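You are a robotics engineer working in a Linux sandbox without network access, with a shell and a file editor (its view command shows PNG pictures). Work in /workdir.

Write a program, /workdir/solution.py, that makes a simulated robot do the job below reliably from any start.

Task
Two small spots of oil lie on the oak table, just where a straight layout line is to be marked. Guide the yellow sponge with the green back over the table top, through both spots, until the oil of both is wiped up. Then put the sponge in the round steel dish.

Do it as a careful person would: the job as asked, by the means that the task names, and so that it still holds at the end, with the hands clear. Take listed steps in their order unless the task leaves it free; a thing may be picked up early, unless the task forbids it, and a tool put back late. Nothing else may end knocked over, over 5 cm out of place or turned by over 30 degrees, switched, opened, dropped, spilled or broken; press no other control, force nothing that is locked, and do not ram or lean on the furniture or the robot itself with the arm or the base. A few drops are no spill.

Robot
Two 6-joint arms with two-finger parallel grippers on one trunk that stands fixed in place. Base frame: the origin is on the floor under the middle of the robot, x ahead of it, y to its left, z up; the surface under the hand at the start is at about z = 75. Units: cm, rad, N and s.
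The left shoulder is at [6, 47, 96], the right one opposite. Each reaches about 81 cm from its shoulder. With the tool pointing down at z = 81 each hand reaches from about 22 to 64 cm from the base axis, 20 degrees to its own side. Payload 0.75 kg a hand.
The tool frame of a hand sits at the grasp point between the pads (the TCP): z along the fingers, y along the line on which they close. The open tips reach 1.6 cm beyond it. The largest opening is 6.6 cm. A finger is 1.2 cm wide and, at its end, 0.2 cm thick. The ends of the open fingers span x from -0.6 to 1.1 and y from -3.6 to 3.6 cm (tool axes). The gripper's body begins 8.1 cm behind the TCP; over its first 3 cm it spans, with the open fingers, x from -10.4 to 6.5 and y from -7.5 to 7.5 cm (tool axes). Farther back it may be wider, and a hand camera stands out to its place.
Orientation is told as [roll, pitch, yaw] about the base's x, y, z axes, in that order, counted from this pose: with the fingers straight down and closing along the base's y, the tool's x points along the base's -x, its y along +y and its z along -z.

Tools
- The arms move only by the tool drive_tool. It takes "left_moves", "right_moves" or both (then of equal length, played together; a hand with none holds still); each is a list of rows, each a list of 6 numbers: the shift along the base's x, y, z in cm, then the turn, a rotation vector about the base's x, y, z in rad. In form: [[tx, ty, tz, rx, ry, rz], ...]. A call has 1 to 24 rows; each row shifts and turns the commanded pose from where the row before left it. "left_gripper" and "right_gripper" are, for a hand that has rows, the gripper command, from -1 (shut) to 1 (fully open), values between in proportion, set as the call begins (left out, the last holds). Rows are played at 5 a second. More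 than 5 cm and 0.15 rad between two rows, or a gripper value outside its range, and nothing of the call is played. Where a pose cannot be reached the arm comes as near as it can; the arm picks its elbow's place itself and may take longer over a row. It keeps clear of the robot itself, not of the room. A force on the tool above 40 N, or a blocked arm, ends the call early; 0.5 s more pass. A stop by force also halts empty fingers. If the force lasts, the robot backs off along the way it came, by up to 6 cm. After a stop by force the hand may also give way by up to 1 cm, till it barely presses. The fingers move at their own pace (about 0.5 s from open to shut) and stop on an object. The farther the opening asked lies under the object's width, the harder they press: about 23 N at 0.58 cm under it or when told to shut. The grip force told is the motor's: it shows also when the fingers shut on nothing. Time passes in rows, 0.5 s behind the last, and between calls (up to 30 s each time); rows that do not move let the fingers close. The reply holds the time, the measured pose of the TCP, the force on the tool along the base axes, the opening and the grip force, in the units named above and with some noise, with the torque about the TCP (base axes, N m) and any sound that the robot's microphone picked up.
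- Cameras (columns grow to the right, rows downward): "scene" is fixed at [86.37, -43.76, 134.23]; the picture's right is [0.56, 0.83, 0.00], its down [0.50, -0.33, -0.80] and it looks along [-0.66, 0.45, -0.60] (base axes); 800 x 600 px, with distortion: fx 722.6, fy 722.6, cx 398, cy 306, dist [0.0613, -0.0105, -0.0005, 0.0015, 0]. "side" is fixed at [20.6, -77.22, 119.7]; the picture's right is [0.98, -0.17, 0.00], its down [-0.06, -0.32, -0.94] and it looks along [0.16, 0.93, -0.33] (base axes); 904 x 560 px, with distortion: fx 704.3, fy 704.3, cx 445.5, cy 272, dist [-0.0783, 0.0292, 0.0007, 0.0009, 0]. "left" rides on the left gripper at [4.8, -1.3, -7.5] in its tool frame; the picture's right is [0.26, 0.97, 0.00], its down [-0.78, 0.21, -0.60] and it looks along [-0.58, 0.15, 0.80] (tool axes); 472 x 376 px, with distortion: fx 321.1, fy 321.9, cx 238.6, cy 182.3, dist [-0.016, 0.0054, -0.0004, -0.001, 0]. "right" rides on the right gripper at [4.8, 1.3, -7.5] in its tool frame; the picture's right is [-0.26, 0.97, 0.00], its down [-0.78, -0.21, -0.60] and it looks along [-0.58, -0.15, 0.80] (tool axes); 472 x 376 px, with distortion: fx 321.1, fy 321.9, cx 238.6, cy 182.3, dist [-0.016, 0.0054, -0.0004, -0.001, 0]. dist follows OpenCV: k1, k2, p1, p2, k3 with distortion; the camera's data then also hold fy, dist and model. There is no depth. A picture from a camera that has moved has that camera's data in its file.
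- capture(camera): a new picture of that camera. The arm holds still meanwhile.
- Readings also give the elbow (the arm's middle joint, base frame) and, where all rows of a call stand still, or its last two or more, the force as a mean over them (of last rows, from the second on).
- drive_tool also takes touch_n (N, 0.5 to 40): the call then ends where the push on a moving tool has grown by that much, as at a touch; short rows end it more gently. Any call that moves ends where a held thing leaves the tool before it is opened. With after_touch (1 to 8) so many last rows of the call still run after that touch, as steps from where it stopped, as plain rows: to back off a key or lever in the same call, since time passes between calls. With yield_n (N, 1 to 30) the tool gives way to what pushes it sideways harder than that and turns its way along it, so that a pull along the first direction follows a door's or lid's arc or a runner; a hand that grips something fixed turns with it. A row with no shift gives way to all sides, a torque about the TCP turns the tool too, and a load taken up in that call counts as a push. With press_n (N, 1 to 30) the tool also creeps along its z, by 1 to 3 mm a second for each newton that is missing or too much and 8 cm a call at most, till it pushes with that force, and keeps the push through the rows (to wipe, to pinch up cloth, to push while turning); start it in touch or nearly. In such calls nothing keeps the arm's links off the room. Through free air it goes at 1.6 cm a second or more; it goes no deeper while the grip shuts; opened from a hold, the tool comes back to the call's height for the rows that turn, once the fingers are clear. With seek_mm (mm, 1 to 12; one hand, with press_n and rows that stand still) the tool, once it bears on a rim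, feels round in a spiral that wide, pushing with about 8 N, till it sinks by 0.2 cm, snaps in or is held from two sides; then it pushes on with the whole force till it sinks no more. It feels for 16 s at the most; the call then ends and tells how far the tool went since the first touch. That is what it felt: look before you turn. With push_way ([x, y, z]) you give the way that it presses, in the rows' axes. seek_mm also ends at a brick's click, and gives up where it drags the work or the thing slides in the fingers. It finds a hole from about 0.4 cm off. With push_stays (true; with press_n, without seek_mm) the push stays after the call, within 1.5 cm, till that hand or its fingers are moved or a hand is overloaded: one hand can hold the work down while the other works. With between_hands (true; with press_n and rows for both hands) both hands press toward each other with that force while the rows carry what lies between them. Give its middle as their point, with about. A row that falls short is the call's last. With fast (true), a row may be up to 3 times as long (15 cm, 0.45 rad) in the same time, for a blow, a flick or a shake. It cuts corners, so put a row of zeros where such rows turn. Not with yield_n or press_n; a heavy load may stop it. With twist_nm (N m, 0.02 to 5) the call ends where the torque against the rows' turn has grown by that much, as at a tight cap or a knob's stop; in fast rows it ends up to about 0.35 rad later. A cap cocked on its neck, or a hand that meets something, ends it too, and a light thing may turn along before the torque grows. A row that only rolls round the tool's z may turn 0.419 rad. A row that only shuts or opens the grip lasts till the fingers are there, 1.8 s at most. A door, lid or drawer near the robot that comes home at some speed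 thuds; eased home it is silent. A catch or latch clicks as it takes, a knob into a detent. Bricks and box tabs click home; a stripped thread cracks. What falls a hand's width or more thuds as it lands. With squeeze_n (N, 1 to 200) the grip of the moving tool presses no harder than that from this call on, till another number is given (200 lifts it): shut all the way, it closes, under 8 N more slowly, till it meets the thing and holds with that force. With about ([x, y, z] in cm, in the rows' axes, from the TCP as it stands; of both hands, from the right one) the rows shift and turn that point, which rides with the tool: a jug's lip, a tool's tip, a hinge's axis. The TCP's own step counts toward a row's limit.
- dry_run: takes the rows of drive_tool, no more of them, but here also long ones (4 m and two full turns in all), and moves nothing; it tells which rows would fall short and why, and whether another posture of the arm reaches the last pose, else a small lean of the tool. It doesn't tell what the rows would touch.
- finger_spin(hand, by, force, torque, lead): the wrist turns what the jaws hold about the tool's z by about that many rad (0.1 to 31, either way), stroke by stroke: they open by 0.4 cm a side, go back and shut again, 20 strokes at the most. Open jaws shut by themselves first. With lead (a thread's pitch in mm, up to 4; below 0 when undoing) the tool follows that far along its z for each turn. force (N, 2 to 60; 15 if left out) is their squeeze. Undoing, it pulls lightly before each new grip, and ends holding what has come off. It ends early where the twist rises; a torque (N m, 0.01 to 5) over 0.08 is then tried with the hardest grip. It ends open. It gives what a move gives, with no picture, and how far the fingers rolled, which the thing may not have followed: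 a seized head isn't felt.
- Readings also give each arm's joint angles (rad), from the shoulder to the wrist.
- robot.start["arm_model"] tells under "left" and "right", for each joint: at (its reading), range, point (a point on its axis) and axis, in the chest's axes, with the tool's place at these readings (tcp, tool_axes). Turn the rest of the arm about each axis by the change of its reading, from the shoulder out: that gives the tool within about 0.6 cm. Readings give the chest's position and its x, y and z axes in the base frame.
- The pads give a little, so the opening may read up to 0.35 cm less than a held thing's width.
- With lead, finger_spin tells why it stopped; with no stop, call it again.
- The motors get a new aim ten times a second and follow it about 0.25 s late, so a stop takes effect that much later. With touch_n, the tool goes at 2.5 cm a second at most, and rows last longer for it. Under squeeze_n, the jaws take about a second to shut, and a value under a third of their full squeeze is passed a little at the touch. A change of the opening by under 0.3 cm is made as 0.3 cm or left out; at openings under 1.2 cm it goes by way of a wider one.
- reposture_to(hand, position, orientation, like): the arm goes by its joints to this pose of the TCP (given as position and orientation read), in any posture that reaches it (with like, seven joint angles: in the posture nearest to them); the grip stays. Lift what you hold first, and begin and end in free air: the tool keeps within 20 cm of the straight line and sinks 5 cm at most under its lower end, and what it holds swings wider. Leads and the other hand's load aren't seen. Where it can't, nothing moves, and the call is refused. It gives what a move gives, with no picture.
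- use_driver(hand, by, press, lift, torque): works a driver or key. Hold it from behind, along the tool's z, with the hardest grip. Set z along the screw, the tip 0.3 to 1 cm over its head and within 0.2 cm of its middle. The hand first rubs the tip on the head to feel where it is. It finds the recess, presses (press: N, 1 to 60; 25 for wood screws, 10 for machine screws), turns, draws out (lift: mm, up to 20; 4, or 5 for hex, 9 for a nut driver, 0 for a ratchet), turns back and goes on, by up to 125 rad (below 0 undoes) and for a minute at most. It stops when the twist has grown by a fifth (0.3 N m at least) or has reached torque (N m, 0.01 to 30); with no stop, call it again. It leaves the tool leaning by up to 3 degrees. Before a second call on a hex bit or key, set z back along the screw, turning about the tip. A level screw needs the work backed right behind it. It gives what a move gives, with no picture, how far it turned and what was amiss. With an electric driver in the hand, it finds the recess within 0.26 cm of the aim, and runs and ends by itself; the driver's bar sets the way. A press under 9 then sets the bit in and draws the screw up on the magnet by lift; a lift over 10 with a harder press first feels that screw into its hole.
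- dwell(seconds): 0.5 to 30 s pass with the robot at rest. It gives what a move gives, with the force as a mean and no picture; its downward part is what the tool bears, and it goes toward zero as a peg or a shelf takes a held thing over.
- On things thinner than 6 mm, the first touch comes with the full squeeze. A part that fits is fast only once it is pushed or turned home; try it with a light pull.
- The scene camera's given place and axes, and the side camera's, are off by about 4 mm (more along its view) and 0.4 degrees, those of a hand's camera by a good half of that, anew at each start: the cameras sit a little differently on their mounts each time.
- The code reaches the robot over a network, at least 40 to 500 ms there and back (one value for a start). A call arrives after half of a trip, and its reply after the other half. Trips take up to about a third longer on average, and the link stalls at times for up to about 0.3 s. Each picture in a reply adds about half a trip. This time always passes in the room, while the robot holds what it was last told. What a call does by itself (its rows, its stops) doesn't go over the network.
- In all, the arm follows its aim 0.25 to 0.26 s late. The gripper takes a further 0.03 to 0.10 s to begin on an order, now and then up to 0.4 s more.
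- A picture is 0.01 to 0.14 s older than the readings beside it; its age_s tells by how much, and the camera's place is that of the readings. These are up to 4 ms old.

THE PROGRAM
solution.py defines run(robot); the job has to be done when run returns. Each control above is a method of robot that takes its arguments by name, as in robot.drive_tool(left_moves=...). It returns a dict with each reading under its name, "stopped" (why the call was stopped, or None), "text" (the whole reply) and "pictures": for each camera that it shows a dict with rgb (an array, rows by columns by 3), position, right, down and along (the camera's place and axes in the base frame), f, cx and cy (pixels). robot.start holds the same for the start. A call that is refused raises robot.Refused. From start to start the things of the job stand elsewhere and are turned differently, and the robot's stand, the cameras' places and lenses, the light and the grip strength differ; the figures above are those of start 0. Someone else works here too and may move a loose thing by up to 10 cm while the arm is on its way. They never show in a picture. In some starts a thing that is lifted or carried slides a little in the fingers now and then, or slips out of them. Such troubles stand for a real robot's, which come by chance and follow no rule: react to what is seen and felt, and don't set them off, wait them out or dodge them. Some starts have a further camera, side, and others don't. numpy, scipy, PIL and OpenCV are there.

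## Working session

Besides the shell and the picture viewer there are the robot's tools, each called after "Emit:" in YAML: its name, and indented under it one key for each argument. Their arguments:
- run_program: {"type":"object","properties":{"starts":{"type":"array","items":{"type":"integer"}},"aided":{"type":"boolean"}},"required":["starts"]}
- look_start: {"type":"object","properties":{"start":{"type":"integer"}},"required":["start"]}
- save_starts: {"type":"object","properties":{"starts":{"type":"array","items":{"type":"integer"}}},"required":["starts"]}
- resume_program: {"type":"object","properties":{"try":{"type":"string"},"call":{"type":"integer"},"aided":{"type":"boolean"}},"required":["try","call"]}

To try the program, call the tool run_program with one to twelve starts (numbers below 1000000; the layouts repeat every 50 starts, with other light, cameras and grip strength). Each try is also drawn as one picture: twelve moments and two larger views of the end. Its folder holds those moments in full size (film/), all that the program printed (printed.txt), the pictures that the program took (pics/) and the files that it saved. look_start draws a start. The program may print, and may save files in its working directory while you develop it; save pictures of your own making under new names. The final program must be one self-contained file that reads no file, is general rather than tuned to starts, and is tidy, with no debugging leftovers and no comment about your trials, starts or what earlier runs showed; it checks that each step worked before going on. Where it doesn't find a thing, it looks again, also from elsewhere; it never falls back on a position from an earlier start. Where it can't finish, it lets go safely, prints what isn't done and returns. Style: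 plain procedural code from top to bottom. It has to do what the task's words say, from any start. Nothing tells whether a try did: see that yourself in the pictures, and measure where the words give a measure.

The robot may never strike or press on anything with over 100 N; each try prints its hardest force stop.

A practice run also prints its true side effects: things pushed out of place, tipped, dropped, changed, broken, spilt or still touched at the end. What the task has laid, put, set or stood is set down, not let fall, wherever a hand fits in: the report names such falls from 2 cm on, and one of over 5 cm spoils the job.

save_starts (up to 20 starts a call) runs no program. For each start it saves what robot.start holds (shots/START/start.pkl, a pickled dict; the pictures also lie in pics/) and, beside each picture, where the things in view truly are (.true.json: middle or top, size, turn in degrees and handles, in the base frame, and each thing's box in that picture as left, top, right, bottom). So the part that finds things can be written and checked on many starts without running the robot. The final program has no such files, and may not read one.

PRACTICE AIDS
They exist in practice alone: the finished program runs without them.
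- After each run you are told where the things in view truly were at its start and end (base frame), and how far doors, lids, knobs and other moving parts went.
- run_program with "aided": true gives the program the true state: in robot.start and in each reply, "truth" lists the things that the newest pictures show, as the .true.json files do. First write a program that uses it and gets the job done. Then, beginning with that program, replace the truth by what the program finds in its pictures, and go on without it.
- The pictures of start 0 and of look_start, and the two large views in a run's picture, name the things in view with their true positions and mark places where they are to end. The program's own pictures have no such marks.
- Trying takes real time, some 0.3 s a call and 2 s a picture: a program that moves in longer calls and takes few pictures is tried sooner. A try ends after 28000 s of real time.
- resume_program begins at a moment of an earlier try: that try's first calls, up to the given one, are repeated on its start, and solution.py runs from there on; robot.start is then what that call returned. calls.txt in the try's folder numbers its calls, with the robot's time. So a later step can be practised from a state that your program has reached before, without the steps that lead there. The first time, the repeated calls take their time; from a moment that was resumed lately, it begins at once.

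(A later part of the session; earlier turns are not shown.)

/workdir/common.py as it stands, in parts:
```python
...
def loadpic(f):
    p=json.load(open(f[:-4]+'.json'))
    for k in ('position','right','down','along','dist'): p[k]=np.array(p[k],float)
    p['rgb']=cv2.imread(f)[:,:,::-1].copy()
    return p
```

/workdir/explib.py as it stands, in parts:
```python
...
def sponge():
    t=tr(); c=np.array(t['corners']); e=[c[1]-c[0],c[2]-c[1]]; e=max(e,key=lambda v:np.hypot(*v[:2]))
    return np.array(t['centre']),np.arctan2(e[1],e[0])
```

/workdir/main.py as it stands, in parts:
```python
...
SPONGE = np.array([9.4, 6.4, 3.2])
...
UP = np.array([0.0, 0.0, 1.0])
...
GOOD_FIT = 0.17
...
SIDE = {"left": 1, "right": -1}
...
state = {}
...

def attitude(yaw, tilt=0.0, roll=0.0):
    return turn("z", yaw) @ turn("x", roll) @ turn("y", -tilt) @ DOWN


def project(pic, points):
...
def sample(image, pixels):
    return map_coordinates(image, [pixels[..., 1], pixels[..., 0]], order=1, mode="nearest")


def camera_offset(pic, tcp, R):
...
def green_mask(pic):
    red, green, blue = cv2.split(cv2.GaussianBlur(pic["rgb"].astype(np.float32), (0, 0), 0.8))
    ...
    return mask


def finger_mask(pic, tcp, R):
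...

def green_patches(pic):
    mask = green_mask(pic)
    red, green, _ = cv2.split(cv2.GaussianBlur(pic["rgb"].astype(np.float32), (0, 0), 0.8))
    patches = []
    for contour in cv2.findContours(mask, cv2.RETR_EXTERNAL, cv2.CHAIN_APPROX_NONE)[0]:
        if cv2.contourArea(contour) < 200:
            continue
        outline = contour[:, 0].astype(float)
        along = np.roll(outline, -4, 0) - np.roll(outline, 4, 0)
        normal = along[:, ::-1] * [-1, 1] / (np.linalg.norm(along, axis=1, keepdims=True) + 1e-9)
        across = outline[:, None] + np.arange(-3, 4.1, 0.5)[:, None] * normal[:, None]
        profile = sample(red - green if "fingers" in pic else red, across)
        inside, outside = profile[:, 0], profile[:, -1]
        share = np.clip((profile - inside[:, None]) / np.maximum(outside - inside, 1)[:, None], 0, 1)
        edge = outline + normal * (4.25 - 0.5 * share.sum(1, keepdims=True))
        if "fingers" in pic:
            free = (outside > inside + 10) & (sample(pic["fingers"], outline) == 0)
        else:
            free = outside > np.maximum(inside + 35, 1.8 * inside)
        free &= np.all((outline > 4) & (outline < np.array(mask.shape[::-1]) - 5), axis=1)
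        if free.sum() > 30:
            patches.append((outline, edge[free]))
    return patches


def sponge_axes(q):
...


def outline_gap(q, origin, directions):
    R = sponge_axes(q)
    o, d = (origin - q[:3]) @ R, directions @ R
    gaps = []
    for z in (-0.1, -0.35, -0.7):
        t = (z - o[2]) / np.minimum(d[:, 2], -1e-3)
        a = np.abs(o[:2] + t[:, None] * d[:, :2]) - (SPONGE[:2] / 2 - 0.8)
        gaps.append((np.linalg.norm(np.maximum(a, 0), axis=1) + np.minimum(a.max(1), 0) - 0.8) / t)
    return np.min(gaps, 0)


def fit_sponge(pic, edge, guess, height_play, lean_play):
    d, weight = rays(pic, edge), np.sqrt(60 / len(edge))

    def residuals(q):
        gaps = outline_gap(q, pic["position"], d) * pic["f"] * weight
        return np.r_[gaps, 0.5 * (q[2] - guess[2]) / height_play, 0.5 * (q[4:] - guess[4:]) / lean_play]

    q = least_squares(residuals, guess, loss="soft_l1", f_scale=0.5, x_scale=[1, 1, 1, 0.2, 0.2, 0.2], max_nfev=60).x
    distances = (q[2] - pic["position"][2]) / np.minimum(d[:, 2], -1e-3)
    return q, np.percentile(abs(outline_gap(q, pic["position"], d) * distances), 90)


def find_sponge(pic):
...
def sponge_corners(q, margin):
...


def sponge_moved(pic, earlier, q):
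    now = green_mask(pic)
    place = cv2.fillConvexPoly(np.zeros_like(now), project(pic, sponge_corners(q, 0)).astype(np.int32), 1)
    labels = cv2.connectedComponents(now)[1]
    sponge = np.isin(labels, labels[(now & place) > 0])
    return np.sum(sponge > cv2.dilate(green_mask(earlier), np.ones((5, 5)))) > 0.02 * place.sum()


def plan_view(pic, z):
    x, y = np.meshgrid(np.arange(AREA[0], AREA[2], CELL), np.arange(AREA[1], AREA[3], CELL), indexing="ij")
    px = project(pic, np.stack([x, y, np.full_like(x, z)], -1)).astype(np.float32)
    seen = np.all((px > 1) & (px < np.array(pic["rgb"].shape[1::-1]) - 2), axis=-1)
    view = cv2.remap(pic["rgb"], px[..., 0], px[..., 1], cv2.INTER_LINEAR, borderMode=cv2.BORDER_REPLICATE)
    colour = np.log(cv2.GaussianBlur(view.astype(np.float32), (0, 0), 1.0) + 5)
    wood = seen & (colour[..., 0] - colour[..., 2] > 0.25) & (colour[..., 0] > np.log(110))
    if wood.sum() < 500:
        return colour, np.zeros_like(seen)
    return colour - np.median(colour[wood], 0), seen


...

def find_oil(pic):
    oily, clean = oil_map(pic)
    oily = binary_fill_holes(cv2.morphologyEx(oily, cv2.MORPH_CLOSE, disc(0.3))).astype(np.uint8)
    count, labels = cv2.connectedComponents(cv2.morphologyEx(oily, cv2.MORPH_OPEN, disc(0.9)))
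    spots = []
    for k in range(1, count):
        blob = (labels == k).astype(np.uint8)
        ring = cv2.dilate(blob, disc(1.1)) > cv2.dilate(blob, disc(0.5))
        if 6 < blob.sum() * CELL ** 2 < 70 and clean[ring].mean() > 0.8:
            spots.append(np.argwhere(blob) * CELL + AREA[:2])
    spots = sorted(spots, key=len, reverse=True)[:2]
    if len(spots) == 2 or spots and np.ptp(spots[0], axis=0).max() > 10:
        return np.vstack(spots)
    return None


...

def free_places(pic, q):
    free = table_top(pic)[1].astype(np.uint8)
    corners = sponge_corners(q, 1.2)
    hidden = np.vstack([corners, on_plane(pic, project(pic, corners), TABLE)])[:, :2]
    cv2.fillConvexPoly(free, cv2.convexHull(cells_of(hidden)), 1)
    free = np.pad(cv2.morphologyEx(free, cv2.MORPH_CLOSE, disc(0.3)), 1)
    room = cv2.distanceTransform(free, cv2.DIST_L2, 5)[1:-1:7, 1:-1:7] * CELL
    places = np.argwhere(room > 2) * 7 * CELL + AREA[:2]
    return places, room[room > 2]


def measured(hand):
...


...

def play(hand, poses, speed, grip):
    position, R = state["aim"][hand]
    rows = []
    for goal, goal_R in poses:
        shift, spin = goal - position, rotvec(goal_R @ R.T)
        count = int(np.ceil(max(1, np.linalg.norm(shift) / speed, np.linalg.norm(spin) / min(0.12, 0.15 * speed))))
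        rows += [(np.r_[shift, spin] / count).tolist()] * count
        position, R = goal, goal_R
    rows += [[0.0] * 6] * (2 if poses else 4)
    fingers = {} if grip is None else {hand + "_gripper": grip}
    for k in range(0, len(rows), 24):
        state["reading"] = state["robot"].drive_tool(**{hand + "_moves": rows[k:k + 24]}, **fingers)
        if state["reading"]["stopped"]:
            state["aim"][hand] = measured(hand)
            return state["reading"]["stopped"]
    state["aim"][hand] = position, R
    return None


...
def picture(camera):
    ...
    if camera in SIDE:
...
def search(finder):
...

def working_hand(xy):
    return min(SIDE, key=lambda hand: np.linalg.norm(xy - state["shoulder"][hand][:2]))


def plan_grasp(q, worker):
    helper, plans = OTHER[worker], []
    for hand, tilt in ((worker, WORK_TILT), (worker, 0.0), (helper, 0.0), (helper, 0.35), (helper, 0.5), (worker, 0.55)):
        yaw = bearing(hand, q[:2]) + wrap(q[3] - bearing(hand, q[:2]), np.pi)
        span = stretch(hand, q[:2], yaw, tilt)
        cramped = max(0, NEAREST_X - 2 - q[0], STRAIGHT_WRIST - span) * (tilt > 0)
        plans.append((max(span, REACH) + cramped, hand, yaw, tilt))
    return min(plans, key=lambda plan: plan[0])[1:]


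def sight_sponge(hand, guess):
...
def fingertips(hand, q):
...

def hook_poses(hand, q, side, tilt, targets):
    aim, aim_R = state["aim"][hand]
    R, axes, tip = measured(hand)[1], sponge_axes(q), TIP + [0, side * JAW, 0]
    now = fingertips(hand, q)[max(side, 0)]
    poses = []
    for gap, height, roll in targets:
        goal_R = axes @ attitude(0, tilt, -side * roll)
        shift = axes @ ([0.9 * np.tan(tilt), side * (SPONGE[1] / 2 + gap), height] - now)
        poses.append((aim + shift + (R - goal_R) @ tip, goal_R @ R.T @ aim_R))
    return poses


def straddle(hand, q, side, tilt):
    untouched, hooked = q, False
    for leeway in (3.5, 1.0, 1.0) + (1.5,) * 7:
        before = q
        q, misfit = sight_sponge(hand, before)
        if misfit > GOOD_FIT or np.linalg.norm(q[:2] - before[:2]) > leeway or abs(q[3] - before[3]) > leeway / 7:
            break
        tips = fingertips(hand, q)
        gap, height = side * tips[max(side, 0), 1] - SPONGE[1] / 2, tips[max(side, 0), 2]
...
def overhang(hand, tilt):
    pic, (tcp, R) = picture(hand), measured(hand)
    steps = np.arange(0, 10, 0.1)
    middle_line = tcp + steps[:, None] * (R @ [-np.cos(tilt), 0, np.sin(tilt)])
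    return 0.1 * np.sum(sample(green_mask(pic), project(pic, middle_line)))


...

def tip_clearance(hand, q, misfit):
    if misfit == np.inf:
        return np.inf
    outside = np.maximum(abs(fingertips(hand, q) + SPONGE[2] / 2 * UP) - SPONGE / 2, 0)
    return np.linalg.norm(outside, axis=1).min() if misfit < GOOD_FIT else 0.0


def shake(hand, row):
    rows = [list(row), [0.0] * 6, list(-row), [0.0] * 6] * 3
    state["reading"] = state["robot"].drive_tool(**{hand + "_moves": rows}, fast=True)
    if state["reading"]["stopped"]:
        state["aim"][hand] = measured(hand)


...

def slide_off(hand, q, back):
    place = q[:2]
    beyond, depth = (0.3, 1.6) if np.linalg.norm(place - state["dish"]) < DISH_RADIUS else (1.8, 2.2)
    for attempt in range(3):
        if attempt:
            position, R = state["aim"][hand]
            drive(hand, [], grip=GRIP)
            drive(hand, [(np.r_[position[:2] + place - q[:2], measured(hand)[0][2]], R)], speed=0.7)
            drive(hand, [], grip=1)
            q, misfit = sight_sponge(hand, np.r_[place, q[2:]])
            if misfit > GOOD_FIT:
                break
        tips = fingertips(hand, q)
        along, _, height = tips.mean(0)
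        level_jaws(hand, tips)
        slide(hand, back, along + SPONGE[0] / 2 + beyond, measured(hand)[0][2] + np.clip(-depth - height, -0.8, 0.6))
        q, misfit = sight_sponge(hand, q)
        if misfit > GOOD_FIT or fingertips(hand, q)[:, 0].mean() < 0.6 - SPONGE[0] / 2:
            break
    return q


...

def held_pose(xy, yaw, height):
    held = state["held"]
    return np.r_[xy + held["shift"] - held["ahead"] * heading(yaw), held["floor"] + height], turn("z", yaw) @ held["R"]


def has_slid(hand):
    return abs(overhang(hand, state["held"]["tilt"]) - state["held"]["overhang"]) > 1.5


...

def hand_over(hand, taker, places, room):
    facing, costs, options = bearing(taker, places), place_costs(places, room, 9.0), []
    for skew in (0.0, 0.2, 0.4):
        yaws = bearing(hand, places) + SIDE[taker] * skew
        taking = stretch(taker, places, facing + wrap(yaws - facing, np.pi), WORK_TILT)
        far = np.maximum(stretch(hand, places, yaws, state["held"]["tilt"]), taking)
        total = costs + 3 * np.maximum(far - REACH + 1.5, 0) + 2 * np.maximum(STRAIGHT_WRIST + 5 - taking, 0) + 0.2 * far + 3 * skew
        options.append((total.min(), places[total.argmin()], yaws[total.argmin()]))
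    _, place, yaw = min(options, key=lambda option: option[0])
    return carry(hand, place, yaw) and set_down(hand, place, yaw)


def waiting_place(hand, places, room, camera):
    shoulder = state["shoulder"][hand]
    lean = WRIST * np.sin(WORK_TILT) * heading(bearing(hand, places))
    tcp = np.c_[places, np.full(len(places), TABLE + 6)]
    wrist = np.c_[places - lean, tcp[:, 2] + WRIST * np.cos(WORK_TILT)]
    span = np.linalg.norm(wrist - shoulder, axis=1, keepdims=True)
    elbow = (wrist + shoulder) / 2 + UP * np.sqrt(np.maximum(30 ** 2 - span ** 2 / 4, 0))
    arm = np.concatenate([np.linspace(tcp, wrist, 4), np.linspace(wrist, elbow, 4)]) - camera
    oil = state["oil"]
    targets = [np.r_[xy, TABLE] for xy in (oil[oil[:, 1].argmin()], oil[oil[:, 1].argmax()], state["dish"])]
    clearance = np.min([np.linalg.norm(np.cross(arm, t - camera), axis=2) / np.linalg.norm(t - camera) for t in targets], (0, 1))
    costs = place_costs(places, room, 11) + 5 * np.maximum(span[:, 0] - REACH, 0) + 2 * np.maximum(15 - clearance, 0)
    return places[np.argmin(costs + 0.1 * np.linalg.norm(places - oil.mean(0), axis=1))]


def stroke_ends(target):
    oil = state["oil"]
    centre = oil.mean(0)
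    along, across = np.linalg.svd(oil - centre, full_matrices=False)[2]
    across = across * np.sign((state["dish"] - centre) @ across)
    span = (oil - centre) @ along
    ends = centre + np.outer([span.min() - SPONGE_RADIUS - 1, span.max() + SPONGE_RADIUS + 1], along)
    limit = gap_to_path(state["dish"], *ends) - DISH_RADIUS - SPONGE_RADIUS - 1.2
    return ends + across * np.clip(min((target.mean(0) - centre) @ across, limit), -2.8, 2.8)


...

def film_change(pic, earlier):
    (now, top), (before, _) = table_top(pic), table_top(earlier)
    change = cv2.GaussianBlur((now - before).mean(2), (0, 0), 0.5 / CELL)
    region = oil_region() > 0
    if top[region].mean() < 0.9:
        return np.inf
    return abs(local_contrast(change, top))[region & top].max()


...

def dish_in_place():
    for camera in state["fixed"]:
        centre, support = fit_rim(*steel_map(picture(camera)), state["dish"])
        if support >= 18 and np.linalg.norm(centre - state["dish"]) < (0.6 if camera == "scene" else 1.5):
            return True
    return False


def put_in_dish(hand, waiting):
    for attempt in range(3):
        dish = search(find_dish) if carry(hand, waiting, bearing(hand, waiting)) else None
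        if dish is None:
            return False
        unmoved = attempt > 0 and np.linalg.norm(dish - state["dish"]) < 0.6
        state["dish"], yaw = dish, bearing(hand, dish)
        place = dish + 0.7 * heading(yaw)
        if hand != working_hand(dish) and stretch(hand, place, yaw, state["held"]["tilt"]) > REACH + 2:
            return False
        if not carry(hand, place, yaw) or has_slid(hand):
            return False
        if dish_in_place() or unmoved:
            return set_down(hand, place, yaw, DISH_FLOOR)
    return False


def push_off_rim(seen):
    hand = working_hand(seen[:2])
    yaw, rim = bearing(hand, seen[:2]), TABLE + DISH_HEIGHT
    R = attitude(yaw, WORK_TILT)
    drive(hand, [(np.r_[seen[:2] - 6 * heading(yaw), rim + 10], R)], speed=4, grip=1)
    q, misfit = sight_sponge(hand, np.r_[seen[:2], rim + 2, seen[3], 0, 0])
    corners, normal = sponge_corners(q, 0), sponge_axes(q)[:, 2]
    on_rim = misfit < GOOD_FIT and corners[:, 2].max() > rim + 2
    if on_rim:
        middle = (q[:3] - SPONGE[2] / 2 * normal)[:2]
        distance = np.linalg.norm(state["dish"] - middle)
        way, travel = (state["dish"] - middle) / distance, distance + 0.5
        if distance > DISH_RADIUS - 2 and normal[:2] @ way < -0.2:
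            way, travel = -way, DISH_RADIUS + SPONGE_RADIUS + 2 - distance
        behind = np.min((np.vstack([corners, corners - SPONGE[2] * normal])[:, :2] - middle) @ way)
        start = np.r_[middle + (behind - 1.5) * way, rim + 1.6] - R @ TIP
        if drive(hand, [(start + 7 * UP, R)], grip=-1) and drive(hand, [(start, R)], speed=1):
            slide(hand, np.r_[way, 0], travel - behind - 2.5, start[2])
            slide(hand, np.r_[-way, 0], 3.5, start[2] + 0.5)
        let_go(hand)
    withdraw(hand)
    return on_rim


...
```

```bash
cd /workdir; python mont.py view/m.png 4 400 runs/033_start14/pics/{103,120,160,173}_right.png runs/033_start29/pics/{062,077,122,137}_right.png; sed -n 100,122p runs/033_start14/log.txt; sed -n 62,82p runs/033_start29/log.txt
```

```text
   r t 105.4 p [31.5 11.5 77.3] err [-0.1 -0.4 -0.1] F [6.5, 12.4, 2.9] w 6.6 0.0
   sight [31.4 11.5 77.5] [95.8 -3.3 -0.2] misfit 0.10 tips [ 0.5 -3.4 -1.8] [ 0.3  3.2 -1.8]
   r t 107.2 p [31.5 11.5 77.3] err [-0.1 -0.4 -0.1] F [-5.0, -10.8, 4.0] w 3.83 7.5
oh5.0
GRASP True {'shift': [1.04, -0.9], 'ahead': 0.02, 'floor': 77.26, 'spare': 1.39, 'tilt': 0.4, 'overhang': 5.0}
grasp [ 1.  -0.9]
waiting [ 34.9 -25.2]
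   rim [50.6 -2.9] 110
find_dish [50.6 -2.9]
   r t 109.4 p [31.1 10.8 78.9] err [-0.5 -1.1 -2.9] F [9.9, 19.0, -6.9] w 3.78 6.4
   r t 111.6 p [35.4  6.6 79.4] err [-0.6 -0.6 -2.4] F [13.5, 26.9, -5.3] w 3.78 6.3
carry right [35.  8.] 1.09 True height 2.1
   r t 113.8 p [35.8  7.  77.5] err [-0.2 -0.1  0.8] F [4.1, 8.0, 7.7] w 3.81 6.8
   r t 121.2 p [ 36.2 -18.2  77.2] err [-0.3  0.4  0.5] F [9.5, 14.9, 1.9] w 3.83 7.5
   r t 128.6 p [36.3  6.4 77.2] err [ 0.2 -0.8  0.4] F [-11.6, -24.0, 7.3] w 3.83 7.0
   r t 136.2 p [ 36.1 -18.2  77.2] err [-0.3  0.4  0.5] F [9.9, 13.9, 0.6] w 3.83 7.9
   r t 138.2 p [ 35.7 -19.2  80.8] err [-0.8 -0.7 -0.9] F [-1.2, -1.3, -11.0] w 3.78 6.8
   r t 140.3 p [ 35.4 -26.3  81.6] err [-0.5 -0.2 -0.2] F [11.1, 9.6, -6.3] w 3.78 6.4
carry right [ 34.9 -25.2] 0.65 True height 4.3
oh3.0
WIPE False
   r t 143.6 p [ 54.1 -23.1  81.9] err [-0.7 -0.2  0.1] F [-16.4, -7.9, 2.6] w 3.78 6.8
carry right [ 53.8 -22.1] 0.48 True height 4.6
STOP(67s stopped in row 1 (right hand): the held  w3.4)
   r t 68.6 p [36.7  2.6 78.2] err [ 0.1 -0.   0. ] F [-1.7, -2.2, 1.4] w 3.55 6.5
oh4.3
GRASP True {'shift': [0.3, -0.9], 'ahead': 0.22, 'floor': 78.17, 'spare': 1.66, 'tilt': 0.4, 'overhang': 4.3}
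grasp [ 0.3 -0.9]
waiting [32.8 10.5]
   rim [ 51.6 -10.2] 120
find_dish [ 51.6 -10.2]
   r t 71.2 p [36.4  2.2 80.8] err [-0.2 -0.4 -1.9] F [-0.5, -1.1, -8.7] w 3.55 6.1
   r t 72.5 p [35.9  2.1 81.2] err [ 0.  -0.2 -1.4] F [12.3, 18.3, -5.8] w 3.55 5.8
carry right [35.6  3.4] 1.04 True height 3.1
   r t 74.9 p [36.1  2.7 78.8] err [0.3 0.4 1.1] F [1.8, 1.9, 5.0] w 3.55 5.4
   r t 82.5 p [ 36.2 -22.6  78.3] err [0.1 0.7 0.6] F [8.2, 9.1, -2.5] w 3.55 6.2
   r t 90.2 p [36.   2.1 78.5] err [ 0.2 -0.2  0.9] F [-9.1, -16.7, 4.7] w 3.55 6.1
   r t 92.4 p [35.6  1.7 80.9] err [-0.2 -0.6 -1.8] F [-0.1, -0.8, -9.7] w 3.55 6.6
   r t 94.5 p [33.3  9.3 83.2] err [ 0.3 -0.1  0.5] F [-10.1, -21.7, 1.8] w 3.55 6.1
carry right [32.8 10.5] 1.13 True height 5.0
oh6.1
WIPE False
   r t 96.7 p [30.8  4.1 81.3] err [-0.2 -0.  -1.3] F [8.6, 19.2, -6.1] w 3.55 6.2
carry right [30.7  5.2] 1.13 True height 3.2
```

View /workdir/view/m.png

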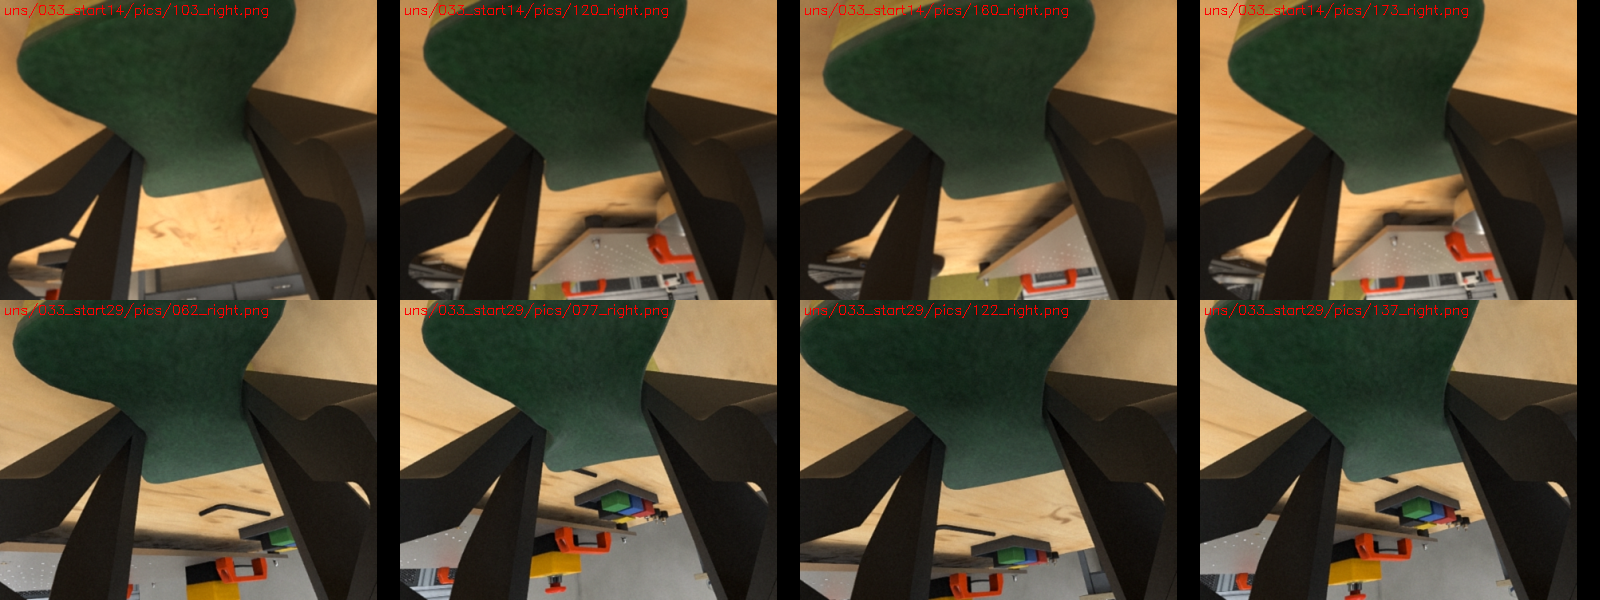

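```bash
cd /workdir; cp main.py main_v4.py; python - <<'EOF'
s = open("main.py").read()
def swap(a, b):
    global s
    assert s.count(a) == 1, (s.count(a), a)
    s = s.replace(a, b)
swap("""    return 0.1 * np.sum(sample(green_mask(pic), project(pic, middle_line)))
""", """    return 0.1 * np.cumprod(sample(green_mask(pic), project(pic, middle_line))).sum()
""")
swap("""state["held"]["overhang"]) > 1.5""", """state["held"]["overhang"]) > 2.6""")
swap("""    outside = np.maximum(abs(fingertips(hand, q) + SPONGE[2] / 2 * UP) - SPONGE / 2, 0)
    return np.linalg.norm(outside, axis=1).min() if misfit < GOOD_FIT else 0.0
""", """    fingers = fingertips(hand, q) - np.arange(6)[:, None, None] * (measured(hand)[1][:, 2] @ sponge_axes(q))
    outside = np.maximum(abs(fingers + SPONGE[2] / 2 * UP) - SPONGE / 2, 0)
    return np.linalg.norm(outside, axis=-1).min() if misfit < GOOD_FIT else 0.0
""")
swap("""        if misfit > GOOD_FIT or fingertips(hand, q)[:, 0].mean() < 0.6 - SPONGE[0] / 2:
""", """        if misfit > GOOD_FIT or np.linalg.norm(q[4:]) > 0.35 or fingertips(hand, q)[:, 0].mean() < 0.6 - SPONGE[0] / 2:
""")
swap("""    q, misfit = sight_sponge(hand, np.r_[seen[:2], rim + 2, seen[3], 0, 0])
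""", """    for quarter in (0, np.pi / 2):
        q, misfit = sight_sponge(hand, np.r_[seen[:2], rim + 2, seen[3] + quarter, 0, 0])
        if misfit < GOOD_FIT:
            break
""")
open("main.py", "w").write(s)
EOF
cat > /tmp/t1.py <<'EOF'
import sys; sys.path.insert(0, "/workdir")
import numpy as np
from common import loadpic
import main as M
np.set_printoptions(precision=2, suppress=True, linewidth=200)
def setup(run, hand, f):
    s = M.SIDE[hand]
    A = np.array([[0.26 * s, 0.97, 0], [-0.78, 0.21 * s, -0.60], [-0.58, 0.15 * s, 0.80]])
    def pose(p):
        B = np.array([p["right"], p["down"], p["along"]])
        U, _, Vt = np.linalg.svd(B.T @ A); R = U @ Vt
        return p["position"] - R @ [4.8, -1.3 * s, -7.5], R
    p0 = loadpic(f"runs/{run}/pics/000_{hand}.png"); mount = M.camera_offset(p0, *pose(p0))[0]
    p = loadpic(f"runs/{run}/pics/{f}_{hand}.png"); tcp, R = pose(p)
    p["position"] = p["position"] + R @ mount; p["fingers"] = M.finger_mask(p, tcp, R)
    M.picture = lambda c: p; M.measured = lambda h: (tcp, R)
M.state["dish"] = np.array([55.8, -19.6])
seen = M.find_sponge(loadpic("runs/033_start39/pics/081_scene.png")); print(seen)
setup("033_start39", "right", "083")
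for quarter in (0, np.pi / 2):
    q, m = M.sight_sponge("right", np.r_[seen[:2], 81.2, seen[3] + quarter, 0, 0]); print(q, m, M.sponge_corners(q, 0)[:, 2].max())
for run, fs in (("033_start14", ("103", "120", "160", "173")), ("033_start29", ("062", "077", "122", "137"))):
    for f in fs:
        setup(run, "right", f); print(run, f, M.overhang("right", 0.4))
EOF
python /tmp/t1.py
```

```text
[ 56.32 -18.23  79.6    1.98   0.15  -0.01]
[ 55.95 -19.93  83.47   2.55   1.05   0.17] 1.2116729471374104 88.34774176684067
[ 58.59 -17.76  81.24   3.65   0.17  -0.33] 0.02274365879439367 82.97590397682532
033_start14 103 5.1000000000000005
033_start14 120 3.0
033_start14 160 3.6
033_start14 173 3.3000000000000003
033_start29 062 4.3
033_start29 077 3.0
033_start29 122 5.0
033_start29 137 3.8000000000000003
```

```bash
cd /workdir; python - <<'EOF'
import re
s = open("main.py").read()
def swap(a, b):
    global s
    assert s.count(a) == 1, (s.count(a), a)
    s = s.replace(a, b)

swap('''def play(hand, poses, speed, grip):
''', '''def send(hand, rows, **options):
    try:
        state["reading"] = state["robot"].drive_tool(**{hand + "_moves": rows}, **options)
        stopped = state["reading"]["stopped"]
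    except state["robot"].Refused as refusal:
        stopped = f"refused: {refusal}"
    if stopped:
        state["aim"][hand] = measured(hand)
    return stopped


def play(hand, poses, speed, grip):
''')
swap('''        state["reading"] = state["robot"].drive_tool(**{hand + "_moves": rows[k:k + 24]}, **fingers)
        if state["reading"]["stopped"]:
            state["aim"][hand] = measured(hand)
            return state["reading"]["stopped"]
''', '''        stopped = send(hand, rows[k:k + 24], **fingers)
        if stopped:
            return stopped
''')
swap('''    rows = [list(row), [0.0] * 6, list(-row), [0.0] * 6] * 3
    state["reading"] = state["robot"].drive_tool(**{hand + "_moves": rows}, fast=True)
    if state["reading"]["stopped"]:
        state["aim"][hand] = measured(hand)
''', '''    send(hand, [list(row), [0.0] * 6, list(-row), [0.0] * 6] * 3, fast=True)
''')

docs = {
"attitude": "Tool axes for fingers that point down, lean outward by tilt and sideways by roll.",
"camera_offset": "How far a hand camera sits off its given place, from the edges of the open fingers.",
"green_patches": "Outline of each green patch, and those of its edge points that nothing hides.",
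"outline_gap": "Angle by which each ray misses the outline of the green back of a sponge at q.",
"fit_sponge": "Sponge pose q = (middle of its top, yaw, two leans) that fits the edge, and the misfit in cm.",
"sponge_moved": "Whether the sponge now covers a place that was not green in the earlier picture.",
"plan_view": "The picture laid onto the plane z, as log colour relative to the wood, and which cells it shows.",
"find_oil": "Points covered by the two spots: round patches whose colour departs from the wood all round them.",
"fit_rim": "Centre of the dish near a guess, and how many rim points agree with it.",
"free_places": "Places on the bare table top, with the room round each.",
"send": "One call of drive_tool; returns why it was stopped, or None.",
"play": "Moves the aim through the poses at speed cm a row; returns why it was stopped, or None.",
"drive": "Plays the poses, and goes on where the soft sponge only gave in the grip; True if the hand got there.",
"stretch": "Level distance from the shoulder to the wrist with the tool at xy.",
"search": "Applies the finder to the fixed cameras, then to views from the hands.",
"plan_grasp": "Hand, yaw and tilt for taking the sponge across its width; the working hand if it reaches.",
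"sight_sponge": "Sponge pose and misfit from the hand's own camera.",
"fingertips": "Both open fingertips in the sponge's frame.",
"hook_poses": "Aims that bring one fingertip to each (gap from the sponge's side, height over its top, roll).",
"straddle": '''Works the open jaws down over the sponge, which is nearly as wide as they open.

    One finger is dipped beside the sponge and drawn against it, then the hand rolls level and sinks.
    Returns the sponge's pose before the first touch and at the end, or None.
    ''',
"overhang": "How far the held sponge seems to reach out ahead of the fingers.",
"grasp": "Takes the sponge and notes how it sits in the hand and where the table is for this arm.",
"tip_clearance": "Least distance between the open fingers and the sponge.",
"slide": "Moves the hand along way in short steps that keep it at the given height.",
"slide_off": "Draws the open fingers off the end of the sponge, and puts it back if it comes along.",
"let_go": "Opens the hand and frees it from the sponge, which may stay wedged in the open jaws.",
"held_pose": "Tool pose that holds the sponge level, this high over the table at xy.",
"hand_over": "Sets the sponge down on a free place where the taker can get a good grip on it.",
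"waiting_place": "A free place to hold the sponge over, where the arm hides neither the oil nor the dish.",
"stroke_ends": "Ends of a straight stroke through both spots, shifted toward the target and clear of the dish.",
"film_change": "How much the look of the oiled stretch changed between two pictures; a thin film still changes.",
"wipe": "Rubs until no oil shows and a further rub changes nothing.",
"put_in_dish": "Finds the dish anew, checks from above it that it is still there and sets the sponge on its floor.",
"push_off_rim": "Looks closely at a sponge in or by the dish; if it rests on the rim, nudges it off and returns True.",
}
for name, doc in docs.items():
    m = re.search(r"^def %s\(.*\):\n" % name, s, re.M)
    assert m, name
    s = s[:m.end()] + '    """' + doc + '"""\n' + s[m.end():]
for name, title in (("turn", "Geometry"), ("green_mask", "Seeing the sponge"), ("plan_view", "Seeing the oil, the dish and the free table"),
                    ("measured", "Moving"), ("working_hand", "Taking and releasing the sponge"), ("held_pose", "Carrying"),
                    ("stroke_ends", "Wiping"), ("dish_in_place", "Putting the sponge in the dish"), ("begin", "The job")):
    swap("def %s(" % name, "# %s\n\ndef %s(" % (title, name))
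s = '"""Wipes two oil spots off the table with the sponge, then sets the sponge in the steel dish. Units: cm, rad."""\n' + s
s = s.replace("tip_clearance", "finger_clearance")
open("main.py", "w").write(s)
EOF
sed -i 's/tip_clearance/finger_clearance/' exp7.py exp6.py; python -m pyflakes main.py 2>/dev/null; python -c "import main"; awk 'length > 130' main.py; cat main.py dev.py > solution.py
```

```text
        total = costs + 3 * np.maximum(far - REACH + 1.5, 0) + 2 * np.maximum(STRAIGHT_WRIST + 5 - taking, 0) + 0.2 * far + 3 * skew
```

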